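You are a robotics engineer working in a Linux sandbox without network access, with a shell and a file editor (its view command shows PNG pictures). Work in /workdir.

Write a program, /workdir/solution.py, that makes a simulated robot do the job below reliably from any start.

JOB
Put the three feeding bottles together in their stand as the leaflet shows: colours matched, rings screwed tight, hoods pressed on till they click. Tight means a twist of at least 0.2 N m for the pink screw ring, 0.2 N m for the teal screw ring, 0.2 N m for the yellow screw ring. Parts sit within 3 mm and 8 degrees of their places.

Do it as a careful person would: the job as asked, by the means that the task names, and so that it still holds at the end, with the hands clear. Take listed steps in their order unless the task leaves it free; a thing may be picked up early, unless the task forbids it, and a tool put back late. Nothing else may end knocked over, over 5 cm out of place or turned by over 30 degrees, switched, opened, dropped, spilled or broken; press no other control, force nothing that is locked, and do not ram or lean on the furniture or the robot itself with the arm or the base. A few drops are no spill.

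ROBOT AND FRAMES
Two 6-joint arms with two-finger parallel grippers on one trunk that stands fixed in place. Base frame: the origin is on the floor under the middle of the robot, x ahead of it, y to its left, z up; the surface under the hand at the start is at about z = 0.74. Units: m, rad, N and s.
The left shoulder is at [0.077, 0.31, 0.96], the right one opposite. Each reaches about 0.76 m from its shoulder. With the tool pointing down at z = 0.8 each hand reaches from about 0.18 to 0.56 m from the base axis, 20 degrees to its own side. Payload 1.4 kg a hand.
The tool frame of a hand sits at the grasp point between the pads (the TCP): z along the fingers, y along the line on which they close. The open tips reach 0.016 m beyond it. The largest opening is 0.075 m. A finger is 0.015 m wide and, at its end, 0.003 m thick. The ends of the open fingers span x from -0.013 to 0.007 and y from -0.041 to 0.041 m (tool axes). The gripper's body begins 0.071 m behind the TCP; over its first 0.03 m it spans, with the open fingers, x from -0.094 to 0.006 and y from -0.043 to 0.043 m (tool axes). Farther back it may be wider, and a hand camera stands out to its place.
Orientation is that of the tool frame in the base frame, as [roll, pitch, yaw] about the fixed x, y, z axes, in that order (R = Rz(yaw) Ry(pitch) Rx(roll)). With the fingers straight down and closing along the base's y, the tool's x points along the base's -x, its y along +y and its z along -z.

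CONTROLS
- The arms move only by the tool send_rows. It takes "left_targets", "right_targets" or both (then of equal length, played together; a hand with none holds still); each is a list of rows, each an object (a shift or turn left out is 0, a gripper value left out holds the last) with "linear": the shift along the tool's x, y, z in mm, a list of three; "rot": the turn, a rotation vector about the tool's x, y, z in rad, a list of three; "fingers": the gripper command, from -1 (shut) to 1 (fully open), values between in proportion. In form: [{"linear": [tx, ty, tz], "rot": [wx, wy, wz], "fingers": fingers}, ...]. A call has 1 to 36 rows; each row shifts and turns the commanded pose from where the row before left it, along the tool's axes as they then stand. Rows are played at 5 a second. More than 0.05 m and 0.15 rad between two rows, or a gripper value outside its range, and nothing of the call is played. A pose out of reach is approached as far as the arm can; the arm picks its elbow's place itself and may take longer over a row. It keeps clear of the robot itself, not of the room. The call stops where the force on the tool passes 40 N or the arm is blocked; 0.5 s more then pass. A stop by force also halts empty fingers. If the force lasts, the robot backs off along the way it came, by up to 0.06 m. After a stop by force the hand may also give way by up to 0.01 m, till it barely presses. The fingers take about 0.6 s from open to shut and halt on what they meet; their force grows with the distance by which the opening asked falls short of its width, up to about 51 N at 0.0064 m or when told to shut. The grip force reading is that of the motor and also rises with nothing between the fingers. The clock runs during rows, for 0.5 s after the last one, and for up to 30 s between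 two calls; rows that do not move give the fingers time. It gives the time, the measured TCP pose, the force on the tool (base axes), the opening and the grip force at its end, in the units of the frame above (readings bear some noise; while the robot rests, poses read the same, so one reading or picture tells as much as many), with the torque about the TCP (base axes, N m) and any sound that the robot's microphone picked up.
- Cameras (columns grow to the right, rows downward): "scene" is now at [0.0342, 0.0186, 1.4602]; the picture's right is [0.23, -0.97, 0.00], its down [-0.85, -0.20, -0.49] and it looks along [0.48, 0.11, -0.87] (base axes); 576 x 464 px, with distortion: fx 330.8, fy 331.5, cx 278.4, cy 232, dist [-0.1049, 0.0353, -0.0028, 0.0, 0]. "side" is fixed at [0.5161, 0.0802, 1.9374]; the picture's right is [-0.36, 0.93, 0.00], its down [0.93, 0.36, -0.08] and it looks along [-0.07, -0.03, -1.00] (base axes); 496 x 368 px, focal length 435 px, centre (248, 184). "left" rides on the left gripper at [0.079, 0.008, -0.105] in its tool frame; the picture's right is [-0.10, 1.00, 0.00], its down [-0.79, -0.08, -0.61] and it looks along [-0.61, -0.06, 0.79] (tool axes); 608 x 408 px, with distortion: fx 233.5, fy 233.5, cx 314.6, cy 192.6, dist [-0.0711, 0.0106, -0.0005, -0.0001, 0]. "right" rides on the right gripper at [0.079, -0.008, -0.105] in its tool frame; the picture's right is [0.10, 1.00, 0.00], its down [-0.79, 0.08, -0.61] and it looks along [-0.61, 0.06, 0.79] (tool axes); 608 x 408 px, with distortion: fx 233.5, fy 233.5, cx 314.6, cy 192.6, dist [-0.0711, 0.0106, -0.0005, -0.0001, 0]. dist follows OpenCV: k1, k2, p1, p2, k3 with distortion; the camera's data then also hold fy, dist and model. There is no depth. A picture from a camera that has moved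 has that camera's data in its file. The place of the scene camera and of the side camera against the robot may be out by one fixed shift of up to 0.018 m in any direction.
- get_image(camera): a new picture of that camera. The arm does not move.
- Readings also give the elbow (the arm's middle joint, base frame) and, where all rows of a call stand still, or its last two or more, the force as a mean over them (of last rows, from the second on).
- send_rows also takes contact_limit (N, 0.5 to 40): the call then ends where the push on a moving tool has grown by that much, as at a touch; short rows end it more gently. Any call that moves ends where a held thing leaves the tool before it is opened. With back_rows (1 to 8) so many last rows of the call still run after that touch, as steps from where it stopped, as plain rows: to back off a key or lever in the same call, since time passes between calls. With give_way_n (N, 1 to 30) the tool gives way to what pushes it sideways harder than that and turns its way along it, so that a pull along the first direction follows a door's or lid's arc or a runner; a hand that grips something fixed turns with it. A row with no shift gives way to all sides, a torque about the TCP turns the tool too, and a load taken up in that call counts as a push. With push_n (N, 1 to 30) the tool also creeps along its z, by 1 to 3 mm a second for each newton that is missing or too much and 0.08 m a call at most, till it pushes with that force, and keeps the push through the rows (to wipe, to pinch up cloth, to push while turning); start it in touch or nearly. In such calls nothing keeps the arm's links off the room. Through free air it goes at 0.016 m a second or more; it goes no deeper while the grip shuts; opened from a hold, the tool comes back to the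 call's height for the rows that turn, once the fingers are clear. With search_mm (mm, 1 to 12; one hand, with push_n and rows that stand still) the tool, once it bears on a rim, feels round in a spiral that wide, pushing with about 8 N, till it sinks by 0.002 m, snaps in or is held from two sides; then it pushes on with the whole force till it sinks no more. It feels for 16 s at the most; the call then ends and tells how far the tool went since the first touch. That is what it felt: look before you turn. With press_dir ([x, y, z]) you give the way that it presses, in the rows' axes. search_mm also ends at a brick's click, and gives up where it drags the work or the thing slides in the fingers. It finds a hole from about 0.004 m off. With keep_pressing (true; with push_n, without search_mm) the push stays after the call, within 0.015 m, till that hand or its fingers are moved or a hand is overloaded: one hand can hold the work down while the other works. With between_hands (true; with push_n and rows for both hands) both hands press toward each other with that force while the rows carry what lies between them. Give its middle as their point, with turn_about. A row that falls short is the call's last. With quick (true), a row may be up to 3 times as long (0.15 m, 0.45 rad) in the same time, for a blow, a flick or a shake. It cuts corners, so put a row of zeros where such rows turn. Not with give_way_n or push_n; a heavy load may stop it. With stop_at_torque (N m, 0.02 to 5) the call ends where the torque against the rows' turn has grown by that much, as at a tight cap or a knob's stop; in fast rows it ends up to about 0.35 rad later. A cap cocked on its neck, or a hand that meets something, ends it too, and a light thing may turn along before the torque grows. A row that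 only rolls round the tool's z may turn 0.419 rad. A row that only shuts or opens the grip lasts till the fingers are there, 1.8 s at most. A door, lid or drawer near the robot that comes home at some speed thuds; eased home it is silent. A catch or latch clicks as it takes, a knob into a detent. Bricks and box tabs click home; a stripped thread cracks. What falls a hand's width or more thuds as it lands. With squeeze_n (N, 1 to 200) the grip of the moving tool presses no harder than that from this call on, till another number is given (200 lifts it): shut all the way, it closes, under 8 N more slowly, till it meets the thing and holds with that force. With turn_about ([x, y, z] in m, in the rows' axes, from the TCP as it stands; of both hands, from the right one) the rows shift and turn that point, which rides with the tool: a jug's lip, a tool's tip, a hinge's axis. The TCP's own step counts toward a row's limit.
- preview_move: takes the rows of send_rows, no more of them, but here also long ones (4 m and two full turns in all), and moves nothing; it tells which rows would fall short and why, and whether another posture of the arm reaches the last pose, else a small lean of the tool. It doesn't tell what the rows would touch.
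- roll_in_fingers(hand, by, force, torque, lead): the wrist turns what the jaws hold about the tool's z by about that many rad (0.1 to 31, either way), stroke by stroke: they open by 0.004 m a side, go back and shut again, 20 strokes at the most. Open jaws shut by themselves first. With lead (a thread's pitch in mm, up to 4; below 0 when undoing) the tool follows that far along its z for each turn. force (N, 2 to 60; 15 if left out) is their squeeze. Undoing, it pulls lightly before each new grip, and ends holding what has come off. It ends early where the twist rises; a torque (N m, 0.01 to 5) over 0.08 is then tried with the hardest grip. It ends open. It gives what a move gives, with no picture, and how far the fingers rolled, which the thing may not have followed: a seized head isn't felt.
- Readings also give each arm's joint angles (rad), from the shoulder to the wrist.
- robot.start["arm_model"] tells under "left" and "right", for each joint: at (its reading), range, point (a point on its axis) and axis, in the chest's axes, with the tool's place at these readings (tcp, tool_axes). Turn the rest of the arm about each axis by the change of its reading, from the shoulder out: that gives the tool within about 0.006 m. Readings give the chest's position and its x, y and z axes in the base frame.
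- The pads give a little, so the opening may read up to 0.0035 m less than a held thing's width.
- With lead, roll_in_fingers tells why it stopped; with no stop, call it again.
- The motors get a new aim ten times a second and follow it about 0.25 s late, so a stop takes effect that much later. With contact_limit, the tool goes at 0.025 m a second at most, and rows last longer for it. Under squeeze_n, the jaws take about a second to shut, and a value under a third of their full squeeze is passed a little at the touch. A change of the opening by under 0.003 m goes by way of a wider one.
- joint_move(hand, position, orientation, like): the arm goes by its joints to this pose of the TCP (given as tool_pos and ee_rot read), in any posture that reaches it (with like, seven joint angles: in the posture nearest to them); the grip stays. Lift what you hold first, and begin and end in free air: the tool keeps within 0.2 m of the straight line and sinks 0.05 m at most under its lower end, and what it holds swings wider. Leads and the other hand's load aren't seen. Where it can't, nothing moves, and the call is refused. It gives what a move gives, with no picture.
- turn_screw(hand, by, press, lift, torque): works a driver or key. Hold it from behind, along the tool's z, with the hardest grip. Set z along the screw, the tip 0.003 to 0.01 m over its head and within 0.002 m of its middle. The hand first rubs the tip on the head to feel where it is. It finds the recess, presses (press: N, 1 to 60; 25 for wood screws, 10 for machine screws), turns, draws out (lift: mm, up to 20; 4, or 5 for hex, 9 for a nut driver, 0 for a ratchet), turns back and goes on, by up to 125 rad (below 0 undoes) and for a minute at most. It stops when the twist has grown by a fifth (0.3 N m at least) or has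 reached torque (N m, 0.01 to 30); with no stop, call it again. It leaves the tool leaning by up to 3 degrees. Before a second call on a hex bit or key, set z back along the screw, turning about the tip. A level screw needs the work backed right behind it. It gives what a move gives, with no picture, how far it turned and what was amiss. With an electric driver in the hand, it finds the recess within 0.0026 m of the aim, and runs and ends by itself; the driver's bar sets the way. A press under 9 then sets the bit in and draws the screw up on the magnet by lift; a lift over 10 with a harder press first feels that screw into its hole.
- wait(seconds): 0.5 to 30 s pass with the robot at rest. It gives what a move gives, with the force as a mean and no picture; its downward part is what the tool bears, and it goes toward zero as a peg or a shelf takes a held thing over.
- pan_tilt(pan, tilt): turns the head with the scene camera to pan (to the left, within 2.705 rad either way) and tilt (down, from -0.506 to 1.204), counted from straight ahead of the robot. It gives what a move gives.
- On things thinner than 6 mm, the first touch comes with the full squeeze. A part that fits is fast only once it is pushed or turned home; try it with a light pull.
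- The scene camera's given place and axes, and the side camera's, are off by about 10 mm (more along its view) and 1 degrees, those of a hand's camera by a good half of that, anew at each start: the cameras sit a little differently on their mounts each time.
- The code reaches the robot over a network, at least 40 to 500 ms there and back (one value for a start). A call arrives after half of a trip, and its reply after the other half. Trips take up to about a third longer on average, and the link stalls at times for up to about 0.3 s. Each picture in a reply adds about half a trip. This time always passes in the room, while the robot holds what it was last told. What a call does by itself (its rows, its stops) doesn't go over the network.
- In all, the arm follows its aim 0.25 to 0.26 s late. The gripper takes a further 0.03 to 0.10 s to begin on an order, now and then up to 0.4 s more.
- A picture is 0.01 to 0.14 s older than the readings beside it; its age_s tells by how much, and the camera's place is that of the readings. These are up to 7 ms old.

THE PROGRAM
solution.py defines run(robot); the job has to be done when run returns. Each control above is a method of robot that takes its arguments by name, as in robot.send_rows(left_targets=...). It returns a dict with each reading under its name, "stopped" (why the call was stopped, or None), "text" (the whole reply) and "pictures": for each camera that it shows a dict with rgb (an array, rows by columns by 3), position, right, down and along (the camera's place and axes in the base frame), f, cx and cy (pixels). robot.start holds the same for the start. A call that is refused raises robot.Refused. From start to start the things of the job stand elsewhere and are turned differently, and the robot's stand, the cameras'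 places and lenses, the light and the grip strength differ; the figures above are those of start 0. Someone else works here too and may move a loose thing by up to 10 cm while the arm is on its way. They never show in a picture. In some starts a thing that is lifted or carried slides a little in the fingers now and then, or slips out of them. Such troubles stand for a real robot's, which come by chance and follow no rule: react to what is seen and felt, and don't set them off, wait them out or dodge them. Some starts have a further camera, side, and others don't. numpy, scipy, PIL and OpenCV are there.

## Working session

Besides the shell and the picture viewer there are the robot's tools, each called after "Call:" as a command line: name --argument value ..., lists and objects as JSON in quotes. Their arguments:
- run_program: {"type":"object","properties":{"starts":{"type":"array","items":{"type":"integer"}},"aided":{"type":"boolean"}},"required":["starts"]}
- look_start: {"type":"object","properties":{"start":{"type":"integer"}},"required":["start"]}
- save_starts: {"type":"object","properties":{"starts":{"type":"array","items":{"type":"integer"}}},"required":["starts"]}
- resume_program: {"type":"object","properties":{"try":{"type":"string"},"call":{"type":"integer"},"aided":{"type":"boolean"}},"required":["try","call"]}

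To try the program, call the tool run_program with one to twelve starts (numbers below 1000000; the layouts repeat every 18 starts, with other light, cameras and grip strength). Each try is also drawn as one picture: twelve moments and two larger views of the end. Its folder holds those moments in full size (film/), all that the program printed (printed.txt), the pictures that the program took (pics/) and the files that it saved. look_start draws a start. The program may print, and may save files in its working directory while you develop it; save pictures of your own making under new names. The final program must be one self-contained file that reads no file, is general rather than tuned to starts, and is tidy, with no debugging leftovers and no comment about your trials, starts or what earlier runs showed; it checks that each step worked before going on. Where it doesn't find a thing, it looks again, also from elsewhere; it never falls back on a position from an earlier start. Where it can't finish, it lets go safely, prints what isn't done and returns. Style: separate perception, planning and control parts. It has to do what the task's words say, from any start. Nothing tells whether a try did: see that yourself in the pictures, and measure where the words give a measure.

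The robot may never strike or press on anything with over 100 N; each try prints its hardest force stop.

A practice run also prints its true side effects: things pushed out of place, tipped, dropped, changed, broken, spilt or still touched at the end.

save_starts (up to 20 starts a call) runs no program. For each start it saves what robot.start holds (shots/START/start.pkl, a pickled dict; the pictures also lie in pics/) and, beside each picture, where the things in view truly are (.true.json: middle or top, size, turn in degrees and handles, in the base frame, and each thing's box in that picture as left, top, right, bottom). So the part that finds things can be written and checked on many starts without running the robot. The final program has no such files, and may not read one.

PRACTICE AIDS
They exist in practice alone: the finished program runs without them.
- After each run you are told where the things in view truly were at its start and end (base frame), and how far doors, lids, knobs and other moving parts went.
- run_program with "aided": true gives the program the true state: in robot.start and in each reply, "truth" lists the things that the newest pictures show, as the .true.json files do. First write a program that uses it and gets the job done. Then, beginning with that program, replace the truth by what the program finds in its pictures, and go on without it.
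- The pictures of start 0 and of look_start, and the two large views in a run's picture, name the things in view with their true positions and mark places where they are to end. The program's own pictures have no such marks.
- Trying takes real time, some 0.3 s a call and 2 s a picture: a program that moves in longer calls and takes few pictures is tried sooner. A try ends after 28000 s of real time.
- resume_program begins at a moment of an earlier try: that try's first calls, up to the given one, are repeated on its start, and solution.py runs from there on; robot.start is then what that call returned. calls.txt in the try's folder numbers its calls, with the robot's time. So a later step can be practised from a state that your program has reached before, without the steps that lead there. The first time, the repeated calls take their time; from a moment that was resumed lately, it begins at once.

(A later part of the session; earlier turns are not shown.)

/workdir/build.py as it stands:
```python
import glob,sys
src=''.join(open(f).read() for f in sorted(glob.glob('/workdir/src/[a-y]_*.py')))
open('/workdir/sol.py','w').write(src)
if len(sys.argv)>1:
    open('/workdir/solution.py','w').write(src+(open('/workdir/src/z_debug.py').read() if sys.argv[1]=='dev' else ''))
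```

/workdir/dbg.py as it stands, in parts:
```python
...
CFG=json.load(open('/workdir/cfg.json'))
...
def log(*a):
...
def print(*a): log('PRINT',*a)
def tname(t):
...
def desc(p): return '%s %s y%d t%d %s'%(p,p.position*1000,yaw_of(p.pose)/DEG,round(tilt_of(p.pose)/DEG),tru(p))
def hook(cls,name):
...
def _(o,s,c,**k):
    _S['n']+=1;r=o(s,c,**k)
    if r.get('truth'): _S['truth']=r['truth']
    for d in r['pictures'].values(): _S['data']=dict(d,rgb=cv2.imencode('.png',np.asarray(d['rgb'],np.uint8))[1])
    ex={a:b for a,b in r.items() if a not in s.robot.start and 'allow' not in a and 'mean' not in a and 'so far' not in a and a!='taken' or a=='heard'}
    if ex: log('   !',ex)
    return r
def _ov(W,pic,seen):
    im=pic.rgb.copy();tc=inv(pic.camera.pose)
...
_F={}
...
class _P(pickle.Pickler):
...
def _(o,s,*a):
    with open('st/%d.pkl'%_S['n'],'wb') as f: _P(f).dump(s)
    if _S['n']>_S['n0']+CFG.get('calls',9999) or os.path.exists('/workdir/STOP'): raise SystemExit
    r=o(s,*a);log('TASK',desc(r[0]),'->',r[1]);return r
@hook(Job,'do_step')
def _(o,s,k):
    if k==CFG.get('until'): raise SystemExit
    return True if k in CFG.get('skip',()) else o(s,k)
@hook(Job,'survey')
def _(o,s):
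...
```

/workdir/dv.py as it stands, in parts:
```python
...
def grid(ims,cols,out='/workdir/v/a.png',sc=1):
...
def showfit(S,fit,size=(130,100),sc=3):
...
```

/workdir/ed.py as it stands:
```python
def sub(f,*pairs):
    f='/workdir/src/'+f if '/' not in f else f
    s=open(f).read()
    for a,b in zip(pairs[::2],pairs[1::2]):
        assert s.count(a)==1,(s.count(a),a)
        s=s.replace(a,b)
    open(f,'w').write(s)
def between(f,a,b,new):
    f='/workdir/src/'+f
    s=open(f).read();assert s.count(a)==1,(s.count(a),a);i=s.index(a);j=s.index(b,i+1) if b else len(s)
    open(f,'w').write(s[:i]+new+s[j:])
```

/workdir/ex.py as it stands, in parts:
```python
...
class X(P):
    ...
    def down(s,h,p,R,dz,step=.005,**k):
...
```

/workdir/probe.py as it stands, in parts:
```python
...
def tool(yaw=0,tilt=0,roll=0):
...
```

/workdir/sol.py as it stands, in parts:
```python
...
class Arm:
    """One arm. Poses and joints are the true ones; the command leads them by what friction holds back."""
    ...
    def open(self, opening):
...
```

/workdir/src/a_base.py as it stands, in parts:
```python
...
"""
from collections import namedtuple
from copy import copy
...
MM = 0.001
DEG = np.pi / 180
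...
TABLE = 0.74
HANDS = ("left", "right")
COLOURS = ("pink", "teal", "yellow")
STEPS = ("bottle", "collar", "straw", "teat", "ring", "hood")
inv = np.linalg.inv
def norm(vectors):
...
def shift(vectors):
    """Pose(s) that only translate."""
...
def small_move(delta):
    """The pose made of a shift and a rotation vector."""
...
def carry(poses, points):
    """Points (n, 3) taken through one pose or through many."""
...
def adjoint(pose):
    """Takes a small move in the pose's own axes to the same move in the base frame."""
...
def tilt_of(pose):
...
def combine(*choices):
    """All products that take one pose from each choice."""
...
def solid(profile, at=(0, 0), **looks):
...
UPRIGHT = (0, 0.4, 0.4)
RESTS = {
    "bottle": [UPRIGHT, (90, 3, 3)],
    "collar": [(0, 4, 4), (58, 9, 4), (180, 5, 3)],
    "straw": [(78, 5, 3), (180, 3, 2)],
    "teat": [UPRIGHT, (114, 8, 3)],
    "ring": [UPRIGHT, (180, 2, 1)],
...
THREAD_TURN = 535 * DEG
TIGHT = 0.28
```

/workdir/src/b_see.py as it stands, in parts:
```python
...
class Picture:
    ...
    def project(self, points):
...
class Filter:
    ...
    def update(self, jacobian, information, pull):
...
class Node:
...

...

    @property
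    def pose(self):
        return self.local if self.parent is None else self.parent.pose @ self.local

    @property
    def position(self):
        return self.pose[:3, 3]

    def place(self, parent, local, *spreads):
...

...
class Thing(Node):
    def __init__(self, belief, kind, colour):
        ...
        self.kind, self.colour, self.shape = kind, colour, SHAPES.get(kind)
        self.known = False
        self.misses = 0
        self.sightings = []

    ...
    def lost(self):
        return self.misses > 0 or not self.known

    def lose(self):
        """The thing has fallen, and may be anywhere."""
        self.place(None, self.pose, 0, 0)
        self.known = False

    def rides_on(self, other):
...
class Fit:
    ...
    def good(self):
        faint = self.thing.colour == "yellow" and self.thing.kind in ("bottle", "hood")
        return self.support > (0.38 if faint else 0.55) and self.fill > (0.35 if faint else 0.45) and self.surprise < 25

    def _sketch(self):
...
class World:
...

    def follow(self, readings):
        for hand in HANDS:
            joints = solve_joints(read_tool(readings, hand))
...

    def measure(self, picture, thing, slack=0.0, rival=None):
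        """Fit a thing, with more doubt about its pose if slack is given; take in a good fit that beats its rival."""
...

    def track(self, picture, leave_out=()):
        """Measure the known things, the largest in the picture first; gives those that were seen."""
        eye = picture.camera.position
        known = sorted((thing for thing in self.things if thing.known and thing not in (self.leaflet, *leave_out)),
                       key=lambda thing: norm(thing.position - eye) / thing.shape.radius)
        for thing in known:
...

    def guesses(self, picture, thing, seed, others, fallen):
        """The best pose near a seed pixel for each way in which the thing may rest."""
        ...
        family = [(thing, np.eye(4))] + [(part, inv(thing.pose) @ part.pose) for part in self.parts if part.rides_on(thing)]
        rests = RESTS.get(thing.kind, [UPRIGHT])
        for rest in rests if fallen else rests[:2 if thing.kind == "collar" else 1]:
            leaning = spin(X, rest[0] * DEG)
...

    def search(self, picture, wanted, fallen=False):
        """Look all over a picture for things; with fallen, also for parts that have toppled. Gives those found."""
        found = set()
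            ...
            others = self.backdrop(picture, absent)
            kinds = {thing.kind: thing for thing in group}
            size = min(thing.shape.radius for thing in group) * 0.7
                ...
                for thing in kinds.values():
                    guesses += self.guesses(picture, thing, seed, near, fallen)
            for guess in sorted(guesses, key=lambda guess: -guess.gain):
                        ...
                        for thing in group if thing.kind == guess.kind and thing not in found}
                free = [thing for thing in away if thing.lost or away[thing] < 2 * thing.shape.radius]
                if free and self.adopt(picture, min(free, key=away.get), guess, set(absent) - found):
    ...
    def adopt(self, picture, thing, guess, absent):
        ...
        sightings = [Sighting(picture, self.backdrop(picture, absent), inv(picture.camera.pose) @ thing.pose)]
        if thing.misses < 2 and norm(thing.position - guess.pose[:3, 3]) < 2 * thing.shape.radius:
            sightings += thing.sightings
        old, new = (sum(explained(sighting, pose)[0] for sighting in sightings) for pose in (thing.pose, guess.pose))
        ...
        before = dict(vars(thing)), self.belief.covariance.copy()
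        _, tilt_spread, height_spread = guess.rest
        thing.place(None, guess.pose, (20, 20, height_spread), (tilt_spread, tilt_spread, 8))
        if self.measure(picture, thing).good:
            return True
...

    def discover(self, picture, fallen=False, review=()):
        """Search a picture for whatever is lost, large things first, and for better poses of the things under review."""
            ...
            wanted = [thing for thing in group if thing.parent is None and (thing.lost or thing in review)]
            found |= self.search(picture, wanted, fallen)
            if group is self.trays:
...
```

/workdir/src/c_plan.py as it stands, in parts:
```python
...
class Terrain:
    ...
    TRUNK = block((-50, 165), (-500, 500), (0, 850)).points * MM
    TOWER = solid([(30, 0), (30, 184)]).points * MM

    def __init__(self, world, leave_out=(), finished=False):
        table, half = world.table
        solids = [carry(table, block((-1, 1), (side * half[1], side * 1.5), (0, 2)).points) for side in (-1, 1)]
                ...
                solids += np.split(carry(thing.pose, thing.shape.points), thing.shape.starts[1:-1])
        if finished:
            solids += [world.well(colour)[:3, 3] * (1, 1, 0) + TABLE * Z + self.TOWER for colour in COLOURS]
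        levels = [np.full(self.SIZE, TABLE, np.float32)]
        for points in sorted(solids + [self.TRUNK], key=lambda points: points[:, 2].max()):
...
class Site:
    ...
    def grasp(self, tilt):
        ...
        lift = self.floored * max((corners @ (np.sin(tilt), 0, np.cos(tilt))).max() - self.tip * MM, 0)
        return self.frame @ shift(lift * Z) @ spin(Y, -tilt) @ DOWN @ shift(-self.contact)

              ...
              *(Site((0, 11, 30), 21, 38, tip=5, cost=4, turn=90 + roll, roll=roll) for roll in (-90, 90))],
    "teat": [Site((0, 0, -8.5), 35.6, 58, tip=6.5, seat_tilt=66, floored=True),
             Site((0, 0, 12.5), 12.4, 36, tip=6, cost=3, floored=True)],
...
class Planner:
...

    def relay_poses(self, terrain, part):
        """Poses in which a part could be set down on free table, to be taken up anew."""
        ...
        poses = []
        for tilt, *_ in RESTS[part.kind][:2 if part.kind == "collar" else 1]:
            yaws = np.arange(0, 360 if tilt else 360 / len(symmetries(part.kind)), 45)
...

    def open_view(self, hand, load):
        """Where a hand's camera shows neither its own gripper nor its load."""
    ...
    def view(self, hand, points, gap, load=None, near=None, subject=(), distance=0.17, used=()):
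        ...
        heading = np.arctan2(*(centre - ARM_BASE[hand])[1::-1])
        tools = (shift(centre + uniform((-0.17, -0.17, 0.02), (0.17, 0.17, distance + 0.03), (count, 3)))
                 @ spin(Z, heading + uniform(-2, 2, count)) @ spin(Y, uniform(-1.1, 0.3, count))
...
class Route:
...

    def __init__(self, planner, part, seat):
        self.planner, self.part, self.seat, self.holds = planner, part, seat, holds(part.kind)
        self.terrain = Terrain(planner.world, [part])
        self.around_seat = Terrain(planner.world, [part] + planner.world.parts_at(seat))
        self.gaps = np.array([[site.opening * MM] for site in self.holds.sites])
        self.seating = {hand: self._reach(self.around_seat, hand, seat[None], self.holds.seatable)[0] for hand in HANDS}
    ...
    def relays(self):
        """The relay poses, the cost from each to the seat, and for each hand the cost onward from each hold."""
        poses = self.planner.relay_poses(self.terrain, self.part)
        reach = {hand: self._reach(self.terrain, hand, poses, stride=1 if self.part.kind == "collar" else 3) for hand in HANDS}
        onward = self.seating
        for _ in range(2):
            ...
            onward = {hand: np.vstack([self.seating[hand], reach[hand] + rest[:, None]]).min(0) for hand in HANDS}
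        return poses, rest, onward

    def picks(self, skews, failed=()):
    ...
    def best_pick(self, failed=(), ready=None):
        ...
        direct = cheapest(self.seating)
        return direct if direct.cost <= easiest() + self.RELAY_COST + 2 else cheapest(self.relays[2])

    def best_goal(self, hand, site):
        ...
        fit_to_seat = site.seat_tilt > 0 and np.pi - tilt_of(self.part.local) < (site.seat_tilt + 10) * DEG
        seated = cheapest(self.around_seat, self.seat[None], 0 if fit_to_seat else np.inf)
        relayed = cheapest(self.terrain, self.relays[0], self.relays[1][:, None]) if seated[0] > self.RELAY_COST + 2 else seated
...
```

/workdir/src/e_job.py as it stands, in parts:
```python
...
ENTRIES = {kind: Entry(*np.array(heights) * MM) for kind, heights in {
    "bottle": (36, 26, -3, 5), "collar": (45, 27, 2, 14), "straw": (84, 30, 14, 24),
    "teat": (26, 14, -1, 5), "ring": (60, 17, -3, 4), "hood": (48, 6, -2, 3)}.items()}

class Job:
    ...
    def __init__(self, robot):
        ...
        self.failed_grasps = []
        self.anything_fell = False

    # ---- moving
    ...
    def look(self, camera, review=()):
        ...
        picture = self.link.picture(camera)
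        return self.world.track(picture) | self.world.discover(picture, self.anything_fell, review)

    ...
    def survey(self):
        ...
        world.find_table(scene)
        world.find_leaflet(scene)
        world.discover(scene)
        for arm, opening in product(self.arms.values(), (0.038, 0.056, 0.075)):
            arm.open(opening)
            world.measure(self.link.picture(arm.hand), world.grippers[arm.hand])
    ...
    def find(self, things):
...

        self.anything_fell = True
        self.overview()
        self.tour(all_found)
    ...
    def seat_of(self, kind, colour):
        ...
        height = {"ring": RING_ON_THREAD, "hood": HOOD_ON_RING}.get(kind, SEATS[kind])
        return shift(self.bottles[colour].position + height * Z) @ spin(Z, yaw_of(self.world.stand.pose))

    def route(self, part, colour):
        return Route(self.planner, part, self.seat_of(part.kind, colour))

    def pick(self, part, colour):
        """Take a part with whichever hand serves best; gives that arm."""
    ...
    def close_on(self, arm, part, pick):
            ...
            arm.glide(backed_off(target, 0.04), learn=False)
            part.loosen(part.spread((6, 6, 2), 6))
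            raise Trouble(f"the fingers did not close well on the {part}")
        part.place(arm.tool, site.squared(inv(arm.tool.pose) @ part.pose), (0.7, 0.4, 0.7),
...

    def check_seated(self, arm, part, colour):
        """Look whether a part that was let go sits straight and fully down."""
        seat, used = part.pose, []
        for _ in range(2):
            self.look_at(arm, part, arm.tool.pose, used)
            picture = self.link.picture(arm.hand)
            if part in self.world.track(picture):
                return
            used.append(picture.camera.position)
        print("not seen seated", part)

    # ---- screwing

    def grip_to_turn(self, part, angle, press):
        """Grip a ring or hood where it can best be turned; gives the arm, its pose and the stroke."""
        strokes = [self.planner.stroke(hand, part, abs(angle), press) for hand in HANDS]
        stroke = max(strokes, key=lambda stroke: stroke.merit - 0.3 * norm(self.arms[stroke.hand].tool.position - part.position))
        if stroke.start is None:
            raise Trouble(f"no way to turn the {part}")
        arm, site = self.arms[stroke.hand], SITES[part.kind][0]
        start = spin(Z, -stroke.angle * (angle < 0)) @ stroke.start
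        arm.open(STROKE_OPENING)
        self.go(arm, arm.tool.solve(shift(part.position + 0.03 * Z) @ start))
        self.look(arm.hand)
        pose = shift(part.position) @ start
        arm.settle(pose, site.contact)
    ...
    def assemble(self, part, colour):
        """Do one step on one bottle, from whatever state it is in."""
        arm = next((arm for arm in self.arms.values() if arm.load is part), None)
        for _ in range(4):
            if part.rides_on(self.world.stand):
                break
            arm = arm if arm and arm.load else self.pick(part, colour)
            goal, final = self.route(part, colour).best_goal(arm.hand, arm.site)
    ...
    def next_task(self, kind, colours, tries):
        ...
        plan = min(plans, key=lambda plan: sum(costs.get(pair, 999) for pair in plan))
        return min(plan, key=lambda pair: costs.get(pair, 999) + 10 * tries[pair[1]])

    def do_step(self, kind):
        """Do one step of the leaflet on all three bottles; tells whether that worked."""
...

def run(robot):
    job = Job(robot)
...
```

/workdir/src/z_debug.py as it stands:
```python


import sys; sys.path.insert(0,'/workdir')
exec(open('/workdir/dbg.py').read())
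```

View /workdir/v/a.png

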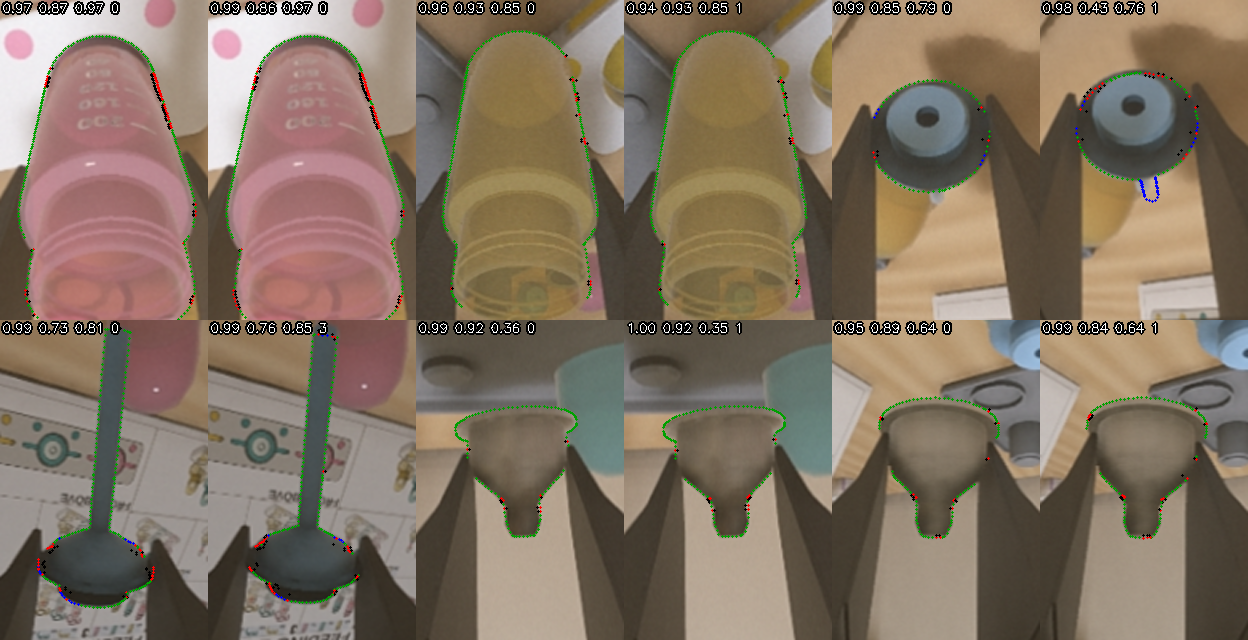

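```bash
cd /workdir && python3 - <<'EOF'
from ed import *
sub('b_see.py',
'''        return self.support > (0.38 if faint else 0.55) and self.fill > (0.35 if faint else 0.45) and self.surprise < 25
''','''        support, fill = (0.66, 0.2) if self.any_edge else (0.38, 0.35) if faint else (0.55, 0.45)
        return self.support > support and self.fill > fill and self.surprise < 25

    def beats(self, rival):
        return self.good and (rival is None or not rival.good or self.support > rival.support + 0.12)
''',
'''        self.known = False
        self.misses = 0
''','''        self.known = self.may_have_fallen = False
        self.misses = 0
''',
'''        self.place(None, self.pose, 0, 0)
        self.known = False
''','''        self.place(None, self.pose, 0, 0)
        self.known, self.may_have_fallen = False, True
''',
'''    def search(self, picture, wanted, fallen=False):
        """Look all over a picture for things; with fallen, also for parts that have toppled. Gives those found."""''',
'''    def search(self, picture, wanted):
        """Look all over a picture for things; gives those found."""''',
'''kinds = {thing.kind: thing for thing in group}''','''kinds = {thing.kind: thing for thing in sorted(group, key=lambda thing: thing.may_have_fallen)}''',
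'''seed, near, fallen)''','''seed, near)''',
'''seed, others, fallen):''','''seed, others):''',
'''rests if fallen else''','''rests if thing.may_have_fallen else''',
'''if thing.lost or away[thing] < 2 * thing.shape.radius]''','''if away[thing] < thing.leeway]''',
'''    def lose(self):''','''    @property
    def leeway(self):
        """How far from its last place the thing may turn up."""
        return np.inf if self.misses > 3 or not self.known else max(0.13 * self.lost, 2 * self.shape.radius)

    def lose(self):''',
'''def discover(self, picture, fallen=False, review=()):''','''def discover(self, picture, review=()):''',
'''self.search(picture, wanted, fallen)''','''self.search(picture, wanted)''',
'''        known = sorted((thing for thing in self.things if thing.known and thing not in (self.leaflet, *leave_out)),''',
'''        known = sorted((thing for thing in self.things
                        if thing.known and thing not in (self.leaflet, *leave_out) and not self.covered(thing)),''',
'''    def follow(self, readings):
        for hand in HANDS:''','''    def covered(self, thing):
        cover = {"straw": "teat", "teat": "hood", "ring": "hood"}.get(thing.kind)
        return thing.rides_on(self.stand) and any(part.kind == cover for part in self.parts_at(thing.pose))

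    def follow(self, readings):
        for hand in HANDS:''')
between('b_see.py','    def measure(self, picture','    def track(self','''    def fit(self, picture, thing, slack=0.0):
        """Fit a thing, with more doubt about its pose if slack is given; also gives how the filter's errors move it."""
        jacobian = adjoint(inv(thing.pose)) @ (thing.motion() - picture.camera.motion())
        prior = jacobian @ self.belief.covariance @ jacobian.T + slack
        roam = np.any(slack) and thing.parent is not None
        return Fit(picture, thing, self.backdrop(picture, [thing], thing), prior, roam), jacobian

    def measure(self, picture, thing, slack=0.0, rival=None):
        """Fit a thing and take the fit in if it is good and beats its rival; gives the better of the two."""
        fit, jacobian = self.fit(picture, thing, slack)
        if not fit.beats(rival):
            return rival or fit
        thing.loosen(slack)
        self.belief.update(jacobian, fit.information, fit.pull)
        thing.misses = 0
        thing.sightings = thing.sightings[-3:] + [Sighting(picture, fit.others, inv(picture.camera.pose) @ thing.pose)]
        return fit

    def seen_askew(self, picture, part):
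        """Whether a part is seen at its seat, and the pose in which it is seen if it lies askew there."""
        straight = self.measure(picture, part)
        askew = self.fit(picture, part, part.spread((5, 5, 6), (11, 11, 4)))[0]
        if not askew.beats(straight):
            return straight.good, None
        poses = np.array([part.pose, part.pose @ small_move(askew.delta)])
        apart = norm(np.subtract(*picture.project(carry(poses, part.shape.points)))) * norm(askew.start[:3, 3]) / picture.focal
        return True, poses[1] if apart.mean() > 3 * MM else None

''')
sub('c_plan.py',
'''    TOWER = solid([(30, 0), (30, 184)]).points * MM

    def __init__(self, world, leave_out=(), finished=False):
''','''
    def __init__(self, world, leave_out=(), towers=None):
        """With towers, the bottles are taken to stand in their wells already, up to that height."""
''',
'''        if finished:
            solids += [world.well(colour)[:3, 3] * (1, 1, 0) + TABLE * Z + self.TOWER for colour in COLOURS]
''','''        if towers:
            solids += [world.well(colour)[:3, 3] * (1, 1, 0) + solid([(0.03, towers)]).points for colour in COLOURS]
''',
'uniform((-0.17, -0.17, 0.02), (0.17','uniform((-0.17, -0.17, distance - 0.15), (0.17',
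'''    def __init__(self, planner, part, seat):
        self.planner, self.part, self.seat, self.holds = planner, part, seat, holds(part.kind)
        self.terrain = Terrain(planner.world, [part])
        self.around_seat = Terrain(planner.world, [part] + planner.world.parts_at(seat))
''','''    def __init__(self, planner, part, seat, when="now"):
        """When is "now", "later" (once the earlier steps are done) or "early" (to a relay that will be in reach later)."""
        self.planner, self.part, self.seat, self.holds = planner, part, seat, holds(part.kind)
        world, self.early = planner.world, when == "early"
        gone = [part] + [other for other in world.parts if when == "later" and STEPS.index(other.kind) < STEPS.index(part.kind)]
        towers = None if when == "now" else max(seat[2, 3] + part.shape.points[:, 2].max(), TABLE + 0.13)
        self.around_relays = Terrain(world, gone, towers)
        self.terrain = Terrain(world, gone) if self.early else self.around_relays
        self.around_seat = Terrain(world, gone + world.parts_at(seat))
''',
'''        poses = self.planner.relay_poses(self.terrain, self.part)
        reach = {hand: self._reach(self.terrain, hand, poses, stride=1 if self.part.kind == "collar" else 3) for hand in HANDS}
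''','''        poses = self.planner.relay_poses(self.around_relays, self.part)
        reach = {hand: self._reach(self.around_relays, hand, poses, stride=1 if self.part.kind == "collar" else 3)
                 for hand in HANDS}
''',
'''        return poses, rest, onward
''','''        if self.early:
            onward = {hand: (reach[hand] + rest[:, None]).min(0, initial=np.inf) for hand in HANDS}
        return poses, rest, onward
''',
'''        return direct if direct.cost <= easiest() + self.RELAY_COST + 2 else cheapest(self.relays[2])''',
'''        return cheapest(self.relays[2]) if self.early or direct.cost > easiest() + self.RELAY_COST + 2 else direct''',
'''0 if fit_to_seat else np.inf)''','''0 if fit_to_seat and not self.early else np.inf)''',
'Site((0, 0, -8.5), 35.6, 58, tip=6.5,','Site((0, 0, -8.5), 35.6, 58, tip=7.5,',
'''        return self.frame @ shift(lift * Z) @''','''        ahead = self.floored * 2.5 * MM * np.sin(tilt)
        return self.frame @ shift((ahead, 0, lift)) @''')
sub('e_job.py',
'"bottle": (36, 26, -3, 5)','"bottle": (40, 29, -3, 5)','"teat": (26, 14, -1, 5)','"teat": (28, 15, 1, 8)',
'''        self.anything_fell = False
''','''        self.hemmed_in = set()
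''',
'self.world.discover(picture, self.anything_fell, review)','self.world.discover(picture, review)',
'''        self.anything_fell = True
''','''        for thing in things:
            thing.may_have_fallen |= thing.lost
''',
'''self.seat_of(part.kind, colour))

    def pick''','''self.seat_of(part.kind, colour), "early" if part in self.hemmed_in else "now")

    def pick''',
'''        return shift(self.bottles[colour].position + height * Z) @''','''        bottle = self.bottles[colour].pose if self.bottles[colour].parent is self.world.stand else self.world.well(colour)
        return shift(bottle[:3, 3] + height * Z) @''',
'''            part.loosen(part.spread((6, 6, 2), 6))
''','''            part.loosen(part.spread((6, 6, 1), (1, 1, 6)))
            part.may_have_fallen = True
''')
between('e_job.py','    def check_seated(','    # ---- screwing','''    def check_seated(self, arm, part, colour):
        """Look whether a part sits straight and fully down; if it does not, its step is to be done again."""
        used, askew = [], []
        while len(used) < 3 and len(askew) < 2:
            self.look_at(arm, part, arm.tool.pose, used)
            picture = self.link.picture(arm.hand)
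            self.world.track(picture, leave_out=[part])
            seen, pose = self.world.seen_askew(picture, part)
            if seen and pose is None:
                return
            askew += [pose] * seen
            used.append(picture.camera.position)
        if askew:
            part.place(None, askew[-1], 2.5, 5)
        else:
            seat = part.parent, part.local
            part.lose()
            self.find([part])
            if not part.known:
                part.place(*seat, 0.6, (0.3, 0.3, 6))
                return
        self.done.discard((part.kind, colour))
        raise Trouble(f"the {part} is not in its seat")

''')
between('e_job.py','    def do_step(','def run(robot)','''    def put_aside(self, arm):
        """Set the load down wherever that is easiest."""
        self.set_down(arm, self.planner.nearest_rest(arm.hand, arm.load, arm.site.opening * MM))

    def bring_forward(self, part):
        """Move a part to a handier place if the standing bottles would later bar the way to it."""
        colour = part.colour if part.colour in COLOURS else "teal"
        later = Route(self.planner, part, self.seat_of(part.kind, colour), "later").best_pick().cost
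        self.hemmed_in = {part}
        for _ in range(4 * (later > 25 and self.route(part, colour).best_pick().cost < later - 12)):
            try:
                arm = self.holder(part) or self.pick(part, colour)
                self.set_down(arm, self.route(part, colour).best_goal(arm.hand, arm.site)[0])
                break
            except Trouble as trouble:
                print(f"Bringing the {part} forward: {trouble}")
        self.hemmed_in = set()

    def prepare(self, kind, colours):
        """Free the hands of other parts, and find what a step needs."""
        for arm in self.arms.values():
            if arm.load and (arm.load.kind != kind or arm.load.colour in set(COLOURS) - set(colours)):
                self.put_aside(arm)
        needed = [thing for thing in self.world.things if thing.kind in (kind, "stand") and thing.parent is None]
        if any(thing.misses > 1 or not thing.known for thing in needed):
            self.find(needed)

    def work(self):
        """Go on with the earliest step that is not done, until none is left or its bottle is given up."""
        self.survey()
        for part in self.world.parts:
            if part.known and part.kind != "bottle":
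                self.bring_forward(part)
        tries = Counter()
        while todo := [(kind, colour) for kind in STEPS for colour in COLOURS
                       if (kind, colour) not in self.done and max(tries[step, colour] for step in STEPS) < self.TRIES]:
            kind, colour = todo[0]
            colours = [other for step, other in todo if step == kind]
            try:
                self.prepare(kind, colours)
                part, colour = self.next_task(kind, colours, tries)
                self.assemble(part, colour)
            except Trouble as trouble:
                print(f"The {kind} of the {colour} bottle: {trouble}")
                tries[kind, colour] += 1

    def finish(self):
        """Put down whatever is still held, take the hands away, and say what is left undone."""
        for arm in self.arms.values():
            try:
                if arm.load:
                    self.put_aside(arm)
                arm.open(Arm.WIDEST)
                self.park(arm)
            except Trouble as trouble:
                print(f"The {arm.hand} arm stays where it is: {trouble}")
        left = [f"{kind} of the {colour} bottle" for kind in STEPS for colour in COLOURS if (kind, colour) not in self.done]
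        print("Not done: " + ", ".join(left) if left else "All three bottles are put together.")


''')
sub('e_job.py','10 * tries[pair[1]]','10 * tries[kind, pair[1]]',
'''        arm = next((arm for arm in self.arms.values() if arm.load is part), None)
        for _ in range(4):''','''        for _ in range(4):''',
'arm = arm if arm and arm.load else self.pick(part, colour)','arm = self.holder(part) or self.pick(part, colour)',
'''    def route(self, part, colour):''','''    def holder(self, part):
        return next((arm for arm in self.arms.values() if arm.load is part), None)

    def route(self, part, colour):''')
sub('a_base.py','import namedtuple','import Counter, namedtuple')
sub('c_plan.py','''    def open_view(self''','''    def nearest_rest(self, hand, part, gap):
        """The pose on free table in which a held part is most easily set down."""
        terrain = Terrain(self.world)
        poses = combine(self.relay_poses(terrain, part, RESTS[part.kind]), symmetries(part.kind))
        costs = self.costs(terrain, hand, poses @ inv(part.local), gap)
        if not np.isfinite(costs).any():
            raise Trouble(f"no place to put the {part}")
        return poses[np.argmin(costs + 5 * tilt_of(poses))]

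    def open_view(self''',
'def relay_poses(self, terrain, part):','def relay_poses(self, terrain, part, rests):',
'in RESTS[part.kind][:2 if part.kind == "collar" else 1]:','in rests:',
'self.planner.relay_poses(self.around_relays, self.part)','self.planner.relay_poses(self.around_relays, self.part, usual_rests(self.part.kind))')
sub('b_see.py','''        rests = RESTS.get(thing.kind, [UPRIGHT])
        for rest in rests if thing.may_have_fallen else rests[:2 if thing.kind == "collar" else 1]:''',
'''        for rest in RESTS.get(thing.kind, [UPRIGHT]) if thing.may_have_fallen else usual_rests(thing.kind):''')
sub('a_base.py','''TIGHT = 0.28
''','''TIGHT = 0.28


def usual_rests(kind):
    return RESTS.get(kind, [UPRIGHT])[:2 if kind == "collar" else 1]

''')
sub('/workdir/dbg.py','''@hook(Job,'do_step')
def _(o,s,k):
    if k==CFG.get('until'): raise SystemExit
    return True if k in CFG.get('skip',()) else o(s,k)
''','''@hook(Job,'prepare')
def _(o,s,k,c):
    with open('st/%d.pkl'%_S['n'],'wb') as f: _P(f).dump(s)
    if k==CFG.get('until') or _S['n']>_S['n0']+CFG.get('calls',9999) or os.path.exists('/workdir/STOP'): raise SystemExit
    return o(s,k,c)
@hook(Job,'bring_forward')
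def _(o,s,p):
    if not _S['n0']: o(s,p)
@hook(Job,'find')
def _(o,s,T):
    log('FIND',[str(t) for t in T if t.lost]);o(s,T)
@hook(World,'seen_askew')
def _(o,s,pic,p):
    r=o(s,pic,p);_ov(s,pic,[t for t in s.things if t is not p or r[0]]);log(' seat',r[0],'%.2f'%_F[p].support,'' if r[1] is None else 'ASKEW %s t%d'%(r[1][:3,3]*1000,tilt_of(r[1])/DEG),desc(p));return r
_M=open('moves.pkl','wb')
@hook(Arm,'send')
def _(o,s,C,*a,**k):
    b=s.tool.reading,s.command,s.leads.copy()
    try: return o(s,C,*a,**k)
    finally: pickle.dump((_S['n'],s.hand,[f.name for f in traceback.extract_stack() if f.name!='_'][-5:],*b,np.array(C),s.tool.reading,s.force),_M);_M.flush()
''',
'''    with open('st/%d.pkl'%_S['n'],'wb') as f: _P(f).dump(s)
    if _S['n']>_S['n0']+CFG.get('calls',9999) or os.path.exists('/workdir/STOP'): raise SystemExit
''','',
'''    if r.get('truth'): _S['truth']=r['truth']
''','''    if r.get('truth'):
        _S['truth']=r['truth'];_moved(r['truth'])
''',
'''def _ov(W''','''_K={}
def _moved(T):
    j=_S['job'];held=[a.load for a in j.arms.values() if a.load] if j else []
    for t in T:
        L=_K.setdefault(t['name'],[]);c=np.array(t['centre']);v=lambda t:np.r_[t['centre'],t['tilt']*.0006];many=tname(t)[0] in('straw','teat')
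        i=min(range(len(L)),key=lambda i:norm(v(L[i])-v(t))+9*any(u is not t and u['name']==t['name'] and norm(v(u)-v(L[i]))<.003 for u in T),default=None)
        h=any(p.kind==tname(t)[0] and norm(p.position-c)<.02 for p in held)
        if i is None or (many and len(L)<3 and norm(c-L[i]['centre'])>.04 and not h): L.append(t);continue
        if norm(v(L[i])-v(t))>.0035:
            if not h: log('  MOVED',t['name'],*['%s t%d'%((np.array(u['centre'])*1000).round().astype(int),u['tilt']) for u in(L[i],t)],[f.name for f in traceback.extract_stack() if f.name!='_'][-6:-2])
            L[i]=t
def _ov(W''')
EOF
echo '{"tries":4,"calls":1300}' > cfg.json; python3 build.py dev; cat > t33.py <<'EOF'
from tk import *
import time
j=job('034_5',43);j.hemmed_in=set();t=time.time()
for p in j.world.parts[3:]:
    c=p.colour if p.colour in COLOURS else 'teal';print(p,'%.1f'%Route(j.planner,p,j.seat_of(p.kind,c),'later').best_pick().cost,end='; ')
print(Route(j.planner,p,j.seat_of(p.kind,c),'early').best_pick().cost,time.time()-t)
for n in (313,315,275):
    W,pic,T=load('034_6',n)
    for p in W.parts:
        if p.rides_on(W.stand) and not W.covered(p) and p.kind!='bottle':
            s,a=W.seen_askew(pic,p);print(n,p,p.position*1000,s,a is not None and (a[:3,3]*1000,tilt_of(a)/DEG))
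EOF
python3 t33.py
```

```text
pink collar 1.9; teal collar 2.2; yellow collar 0.4; blue straw 2.0; blue straw 7.4; blue straw 3.2; white teat inf; white teat 2.8; white teat 1.1; pink ring 4.4; teal ring 4.3; yellow ring 1.6; pink hood 2.9; teal hood 0.0; yellow hood 0.8; 5.9974726990735645 5.378861904144287
313 pink collar [389.2 256.2 824.8] True False
313 teal collar [390.3 131.1 824.9] True False
313 yellow collar [389.6   5.7 824.9] False False
313 blue straw [389.3 255.8 841.2] True False
313 white teat [389.9 130.9 891.9] True (array([385.8, 123. , 896.1]), np.float64(16.009194216789943))
313 white teat [389.4   6.3 892.2] False False
315 pink collar [389.  256.2 824.9] False False
315 teal collar [390.3 131.2 824.9] True False
315 yellow collar [389.7   5.7 824.9] False False
315 blue straw [389.1 255.8 841.3] True False
315 white teat [390.  130.9 891.9] True (array([383.9, 122.3, 896.1]), np.float64(20.01940912513897))
315 white teat [389.7   6.7 892.2] True False
275 pink collar [388.8 256.5 824.9] False False
275 teal collar [389.7 131.3 824.8] True False
275 yellow collar [389.    5.7 825. ] True False
275 blue straw [388.8 256.  841. ] True False
275 blue straw [389.2 131.2 841.4] True False
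275 white teat [388.8   6.  892.1] True False
```

```bash
cd /workdir && cat > t34.py <<'EOF'
from tk import *
ims=[]
for n in calls('034_5')[:12]:
    W,pic,T=load('034_5',n);p=[p for p in W.parts if p.kind=='teat'][0];f=W.fit(pic,p)[0];print(n,p.known,p.misses,p.position*1000,'%.2f %.2f %.2f'%(f.in_view,f.support,f.fill))
    if f.in_view>.3: ims.append(showfit(S,f,(100,80),2))
grid(ims,5)
EOF
python3 t34.py
```

```text
20 True 0 [ 256.3 -443.   759.6] 0.00 0.00 0.00
22 True 0 [ 250.6 -443.7  759.6] 0.00 0.00 0.00
24 True 0 [ 243.5 -442.3  759.6] 0.00 0.00 0.00
26 True 0 [ 240.9 -443.1  759.6] 0.00 0.00 0.00
28 True 0 [ 239.9 -441.1  759.6] 0.00 0.00 0.00
30 True 0 [ 240.4 -440.8  759.6] 0.00 0.00 0.00
33 True 0 [ 240.  -440.2  759.6] 0.00 0.00 0.00
35 True 0 [ 241.2 -441.6  759.6] 1.00 0.00 0.95
37 True 1 [ 242.7 -441.   759.6] 0.00 0.00 0.00
39 True 0 [639.3 378.8 759.6] 0.00 0.00 0.00
41 True 0 [639.  378.9 759.6] 0.00 0.00 0.00
43 True 0 [639.  378.9 759.6] 0.00 0.00 0.00
```

View /workdir/v/a.png

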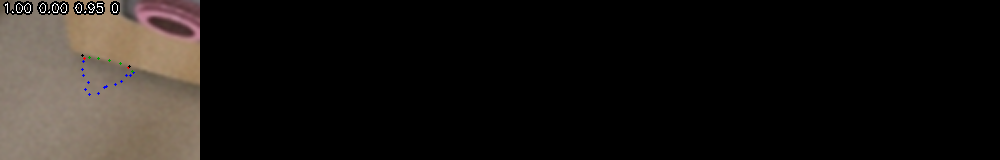

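```bash
cd /workdir && python3 - <<'EOF'
from ed import *
sub('b_see.py','''        self.misses = 0
        self.sightings = []''','''        self.misses = self.times_seen = 0
        self.sightings = []''',
'''        return self.misses > 0 or not self.known
''','''        return self.misses > 0 or self.times_seen < 2
''',
'''self.misses > 3 or not self.known else''','''self.misses > 3 or self.times_seen < 2 else''',
'''self.known, self.may_have_fallen = False, True''','''self.known, self.may_have_fallen, self.times_seen = False, True, 0''',
'''        thing.misses = 0
''','''        thing.misses, thing.times_seen = 0, thing.times_seen + 1
''',
'''        if thing.misses < 2 and norm(thing.position - guess.pose[:3, 3]) < 2 * thing.shape.radius:
''','''        close = norm(thing.position - guess.pose[:3, 3]) < 2 * thing.shape.radius
        if thing.misses < 2 and close:
''',
'''        _, tilt_spread, height_spread = guess.rest
''','''        _, tilt_spread, height_spread = guess.rest
        thing.times_seen *= close
''')
sub('e_job.py','''        world.find_leaflet(scene)

    def find(''','''        world.find_leaflet(scene)
        self.tour(lambda: all(thing.times_seen > 1 for thing in world.things if thing is not world.leaflet))

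    def find(''')
EOF
cat > sm.sh <<'EOF'
#!/bin/bash
# summary of a batch
for d in $(ls -d runs/$1_start* | sort -V); do echo "== ${d#runs/} $(tail -1 $d/log.txt | cut -c1-30)"; grep -E "${2:-PRINT|CRASH|Error|FIND|ASKEW}" $d/log.txt | sed -E 's/ t[0-9]+ c[0-9]+ +/ /; s/ +/ /g; s/\[ /[/g; s/PRINT //; s/The (\w+) of the (\w+) bottle/\2 \1/' | uniq | cut -c1-${3:-120} | head -${4:-14}; done
EOF
chmod +x sm.sh; python3 build.py dev
```

```text
(no output)
```

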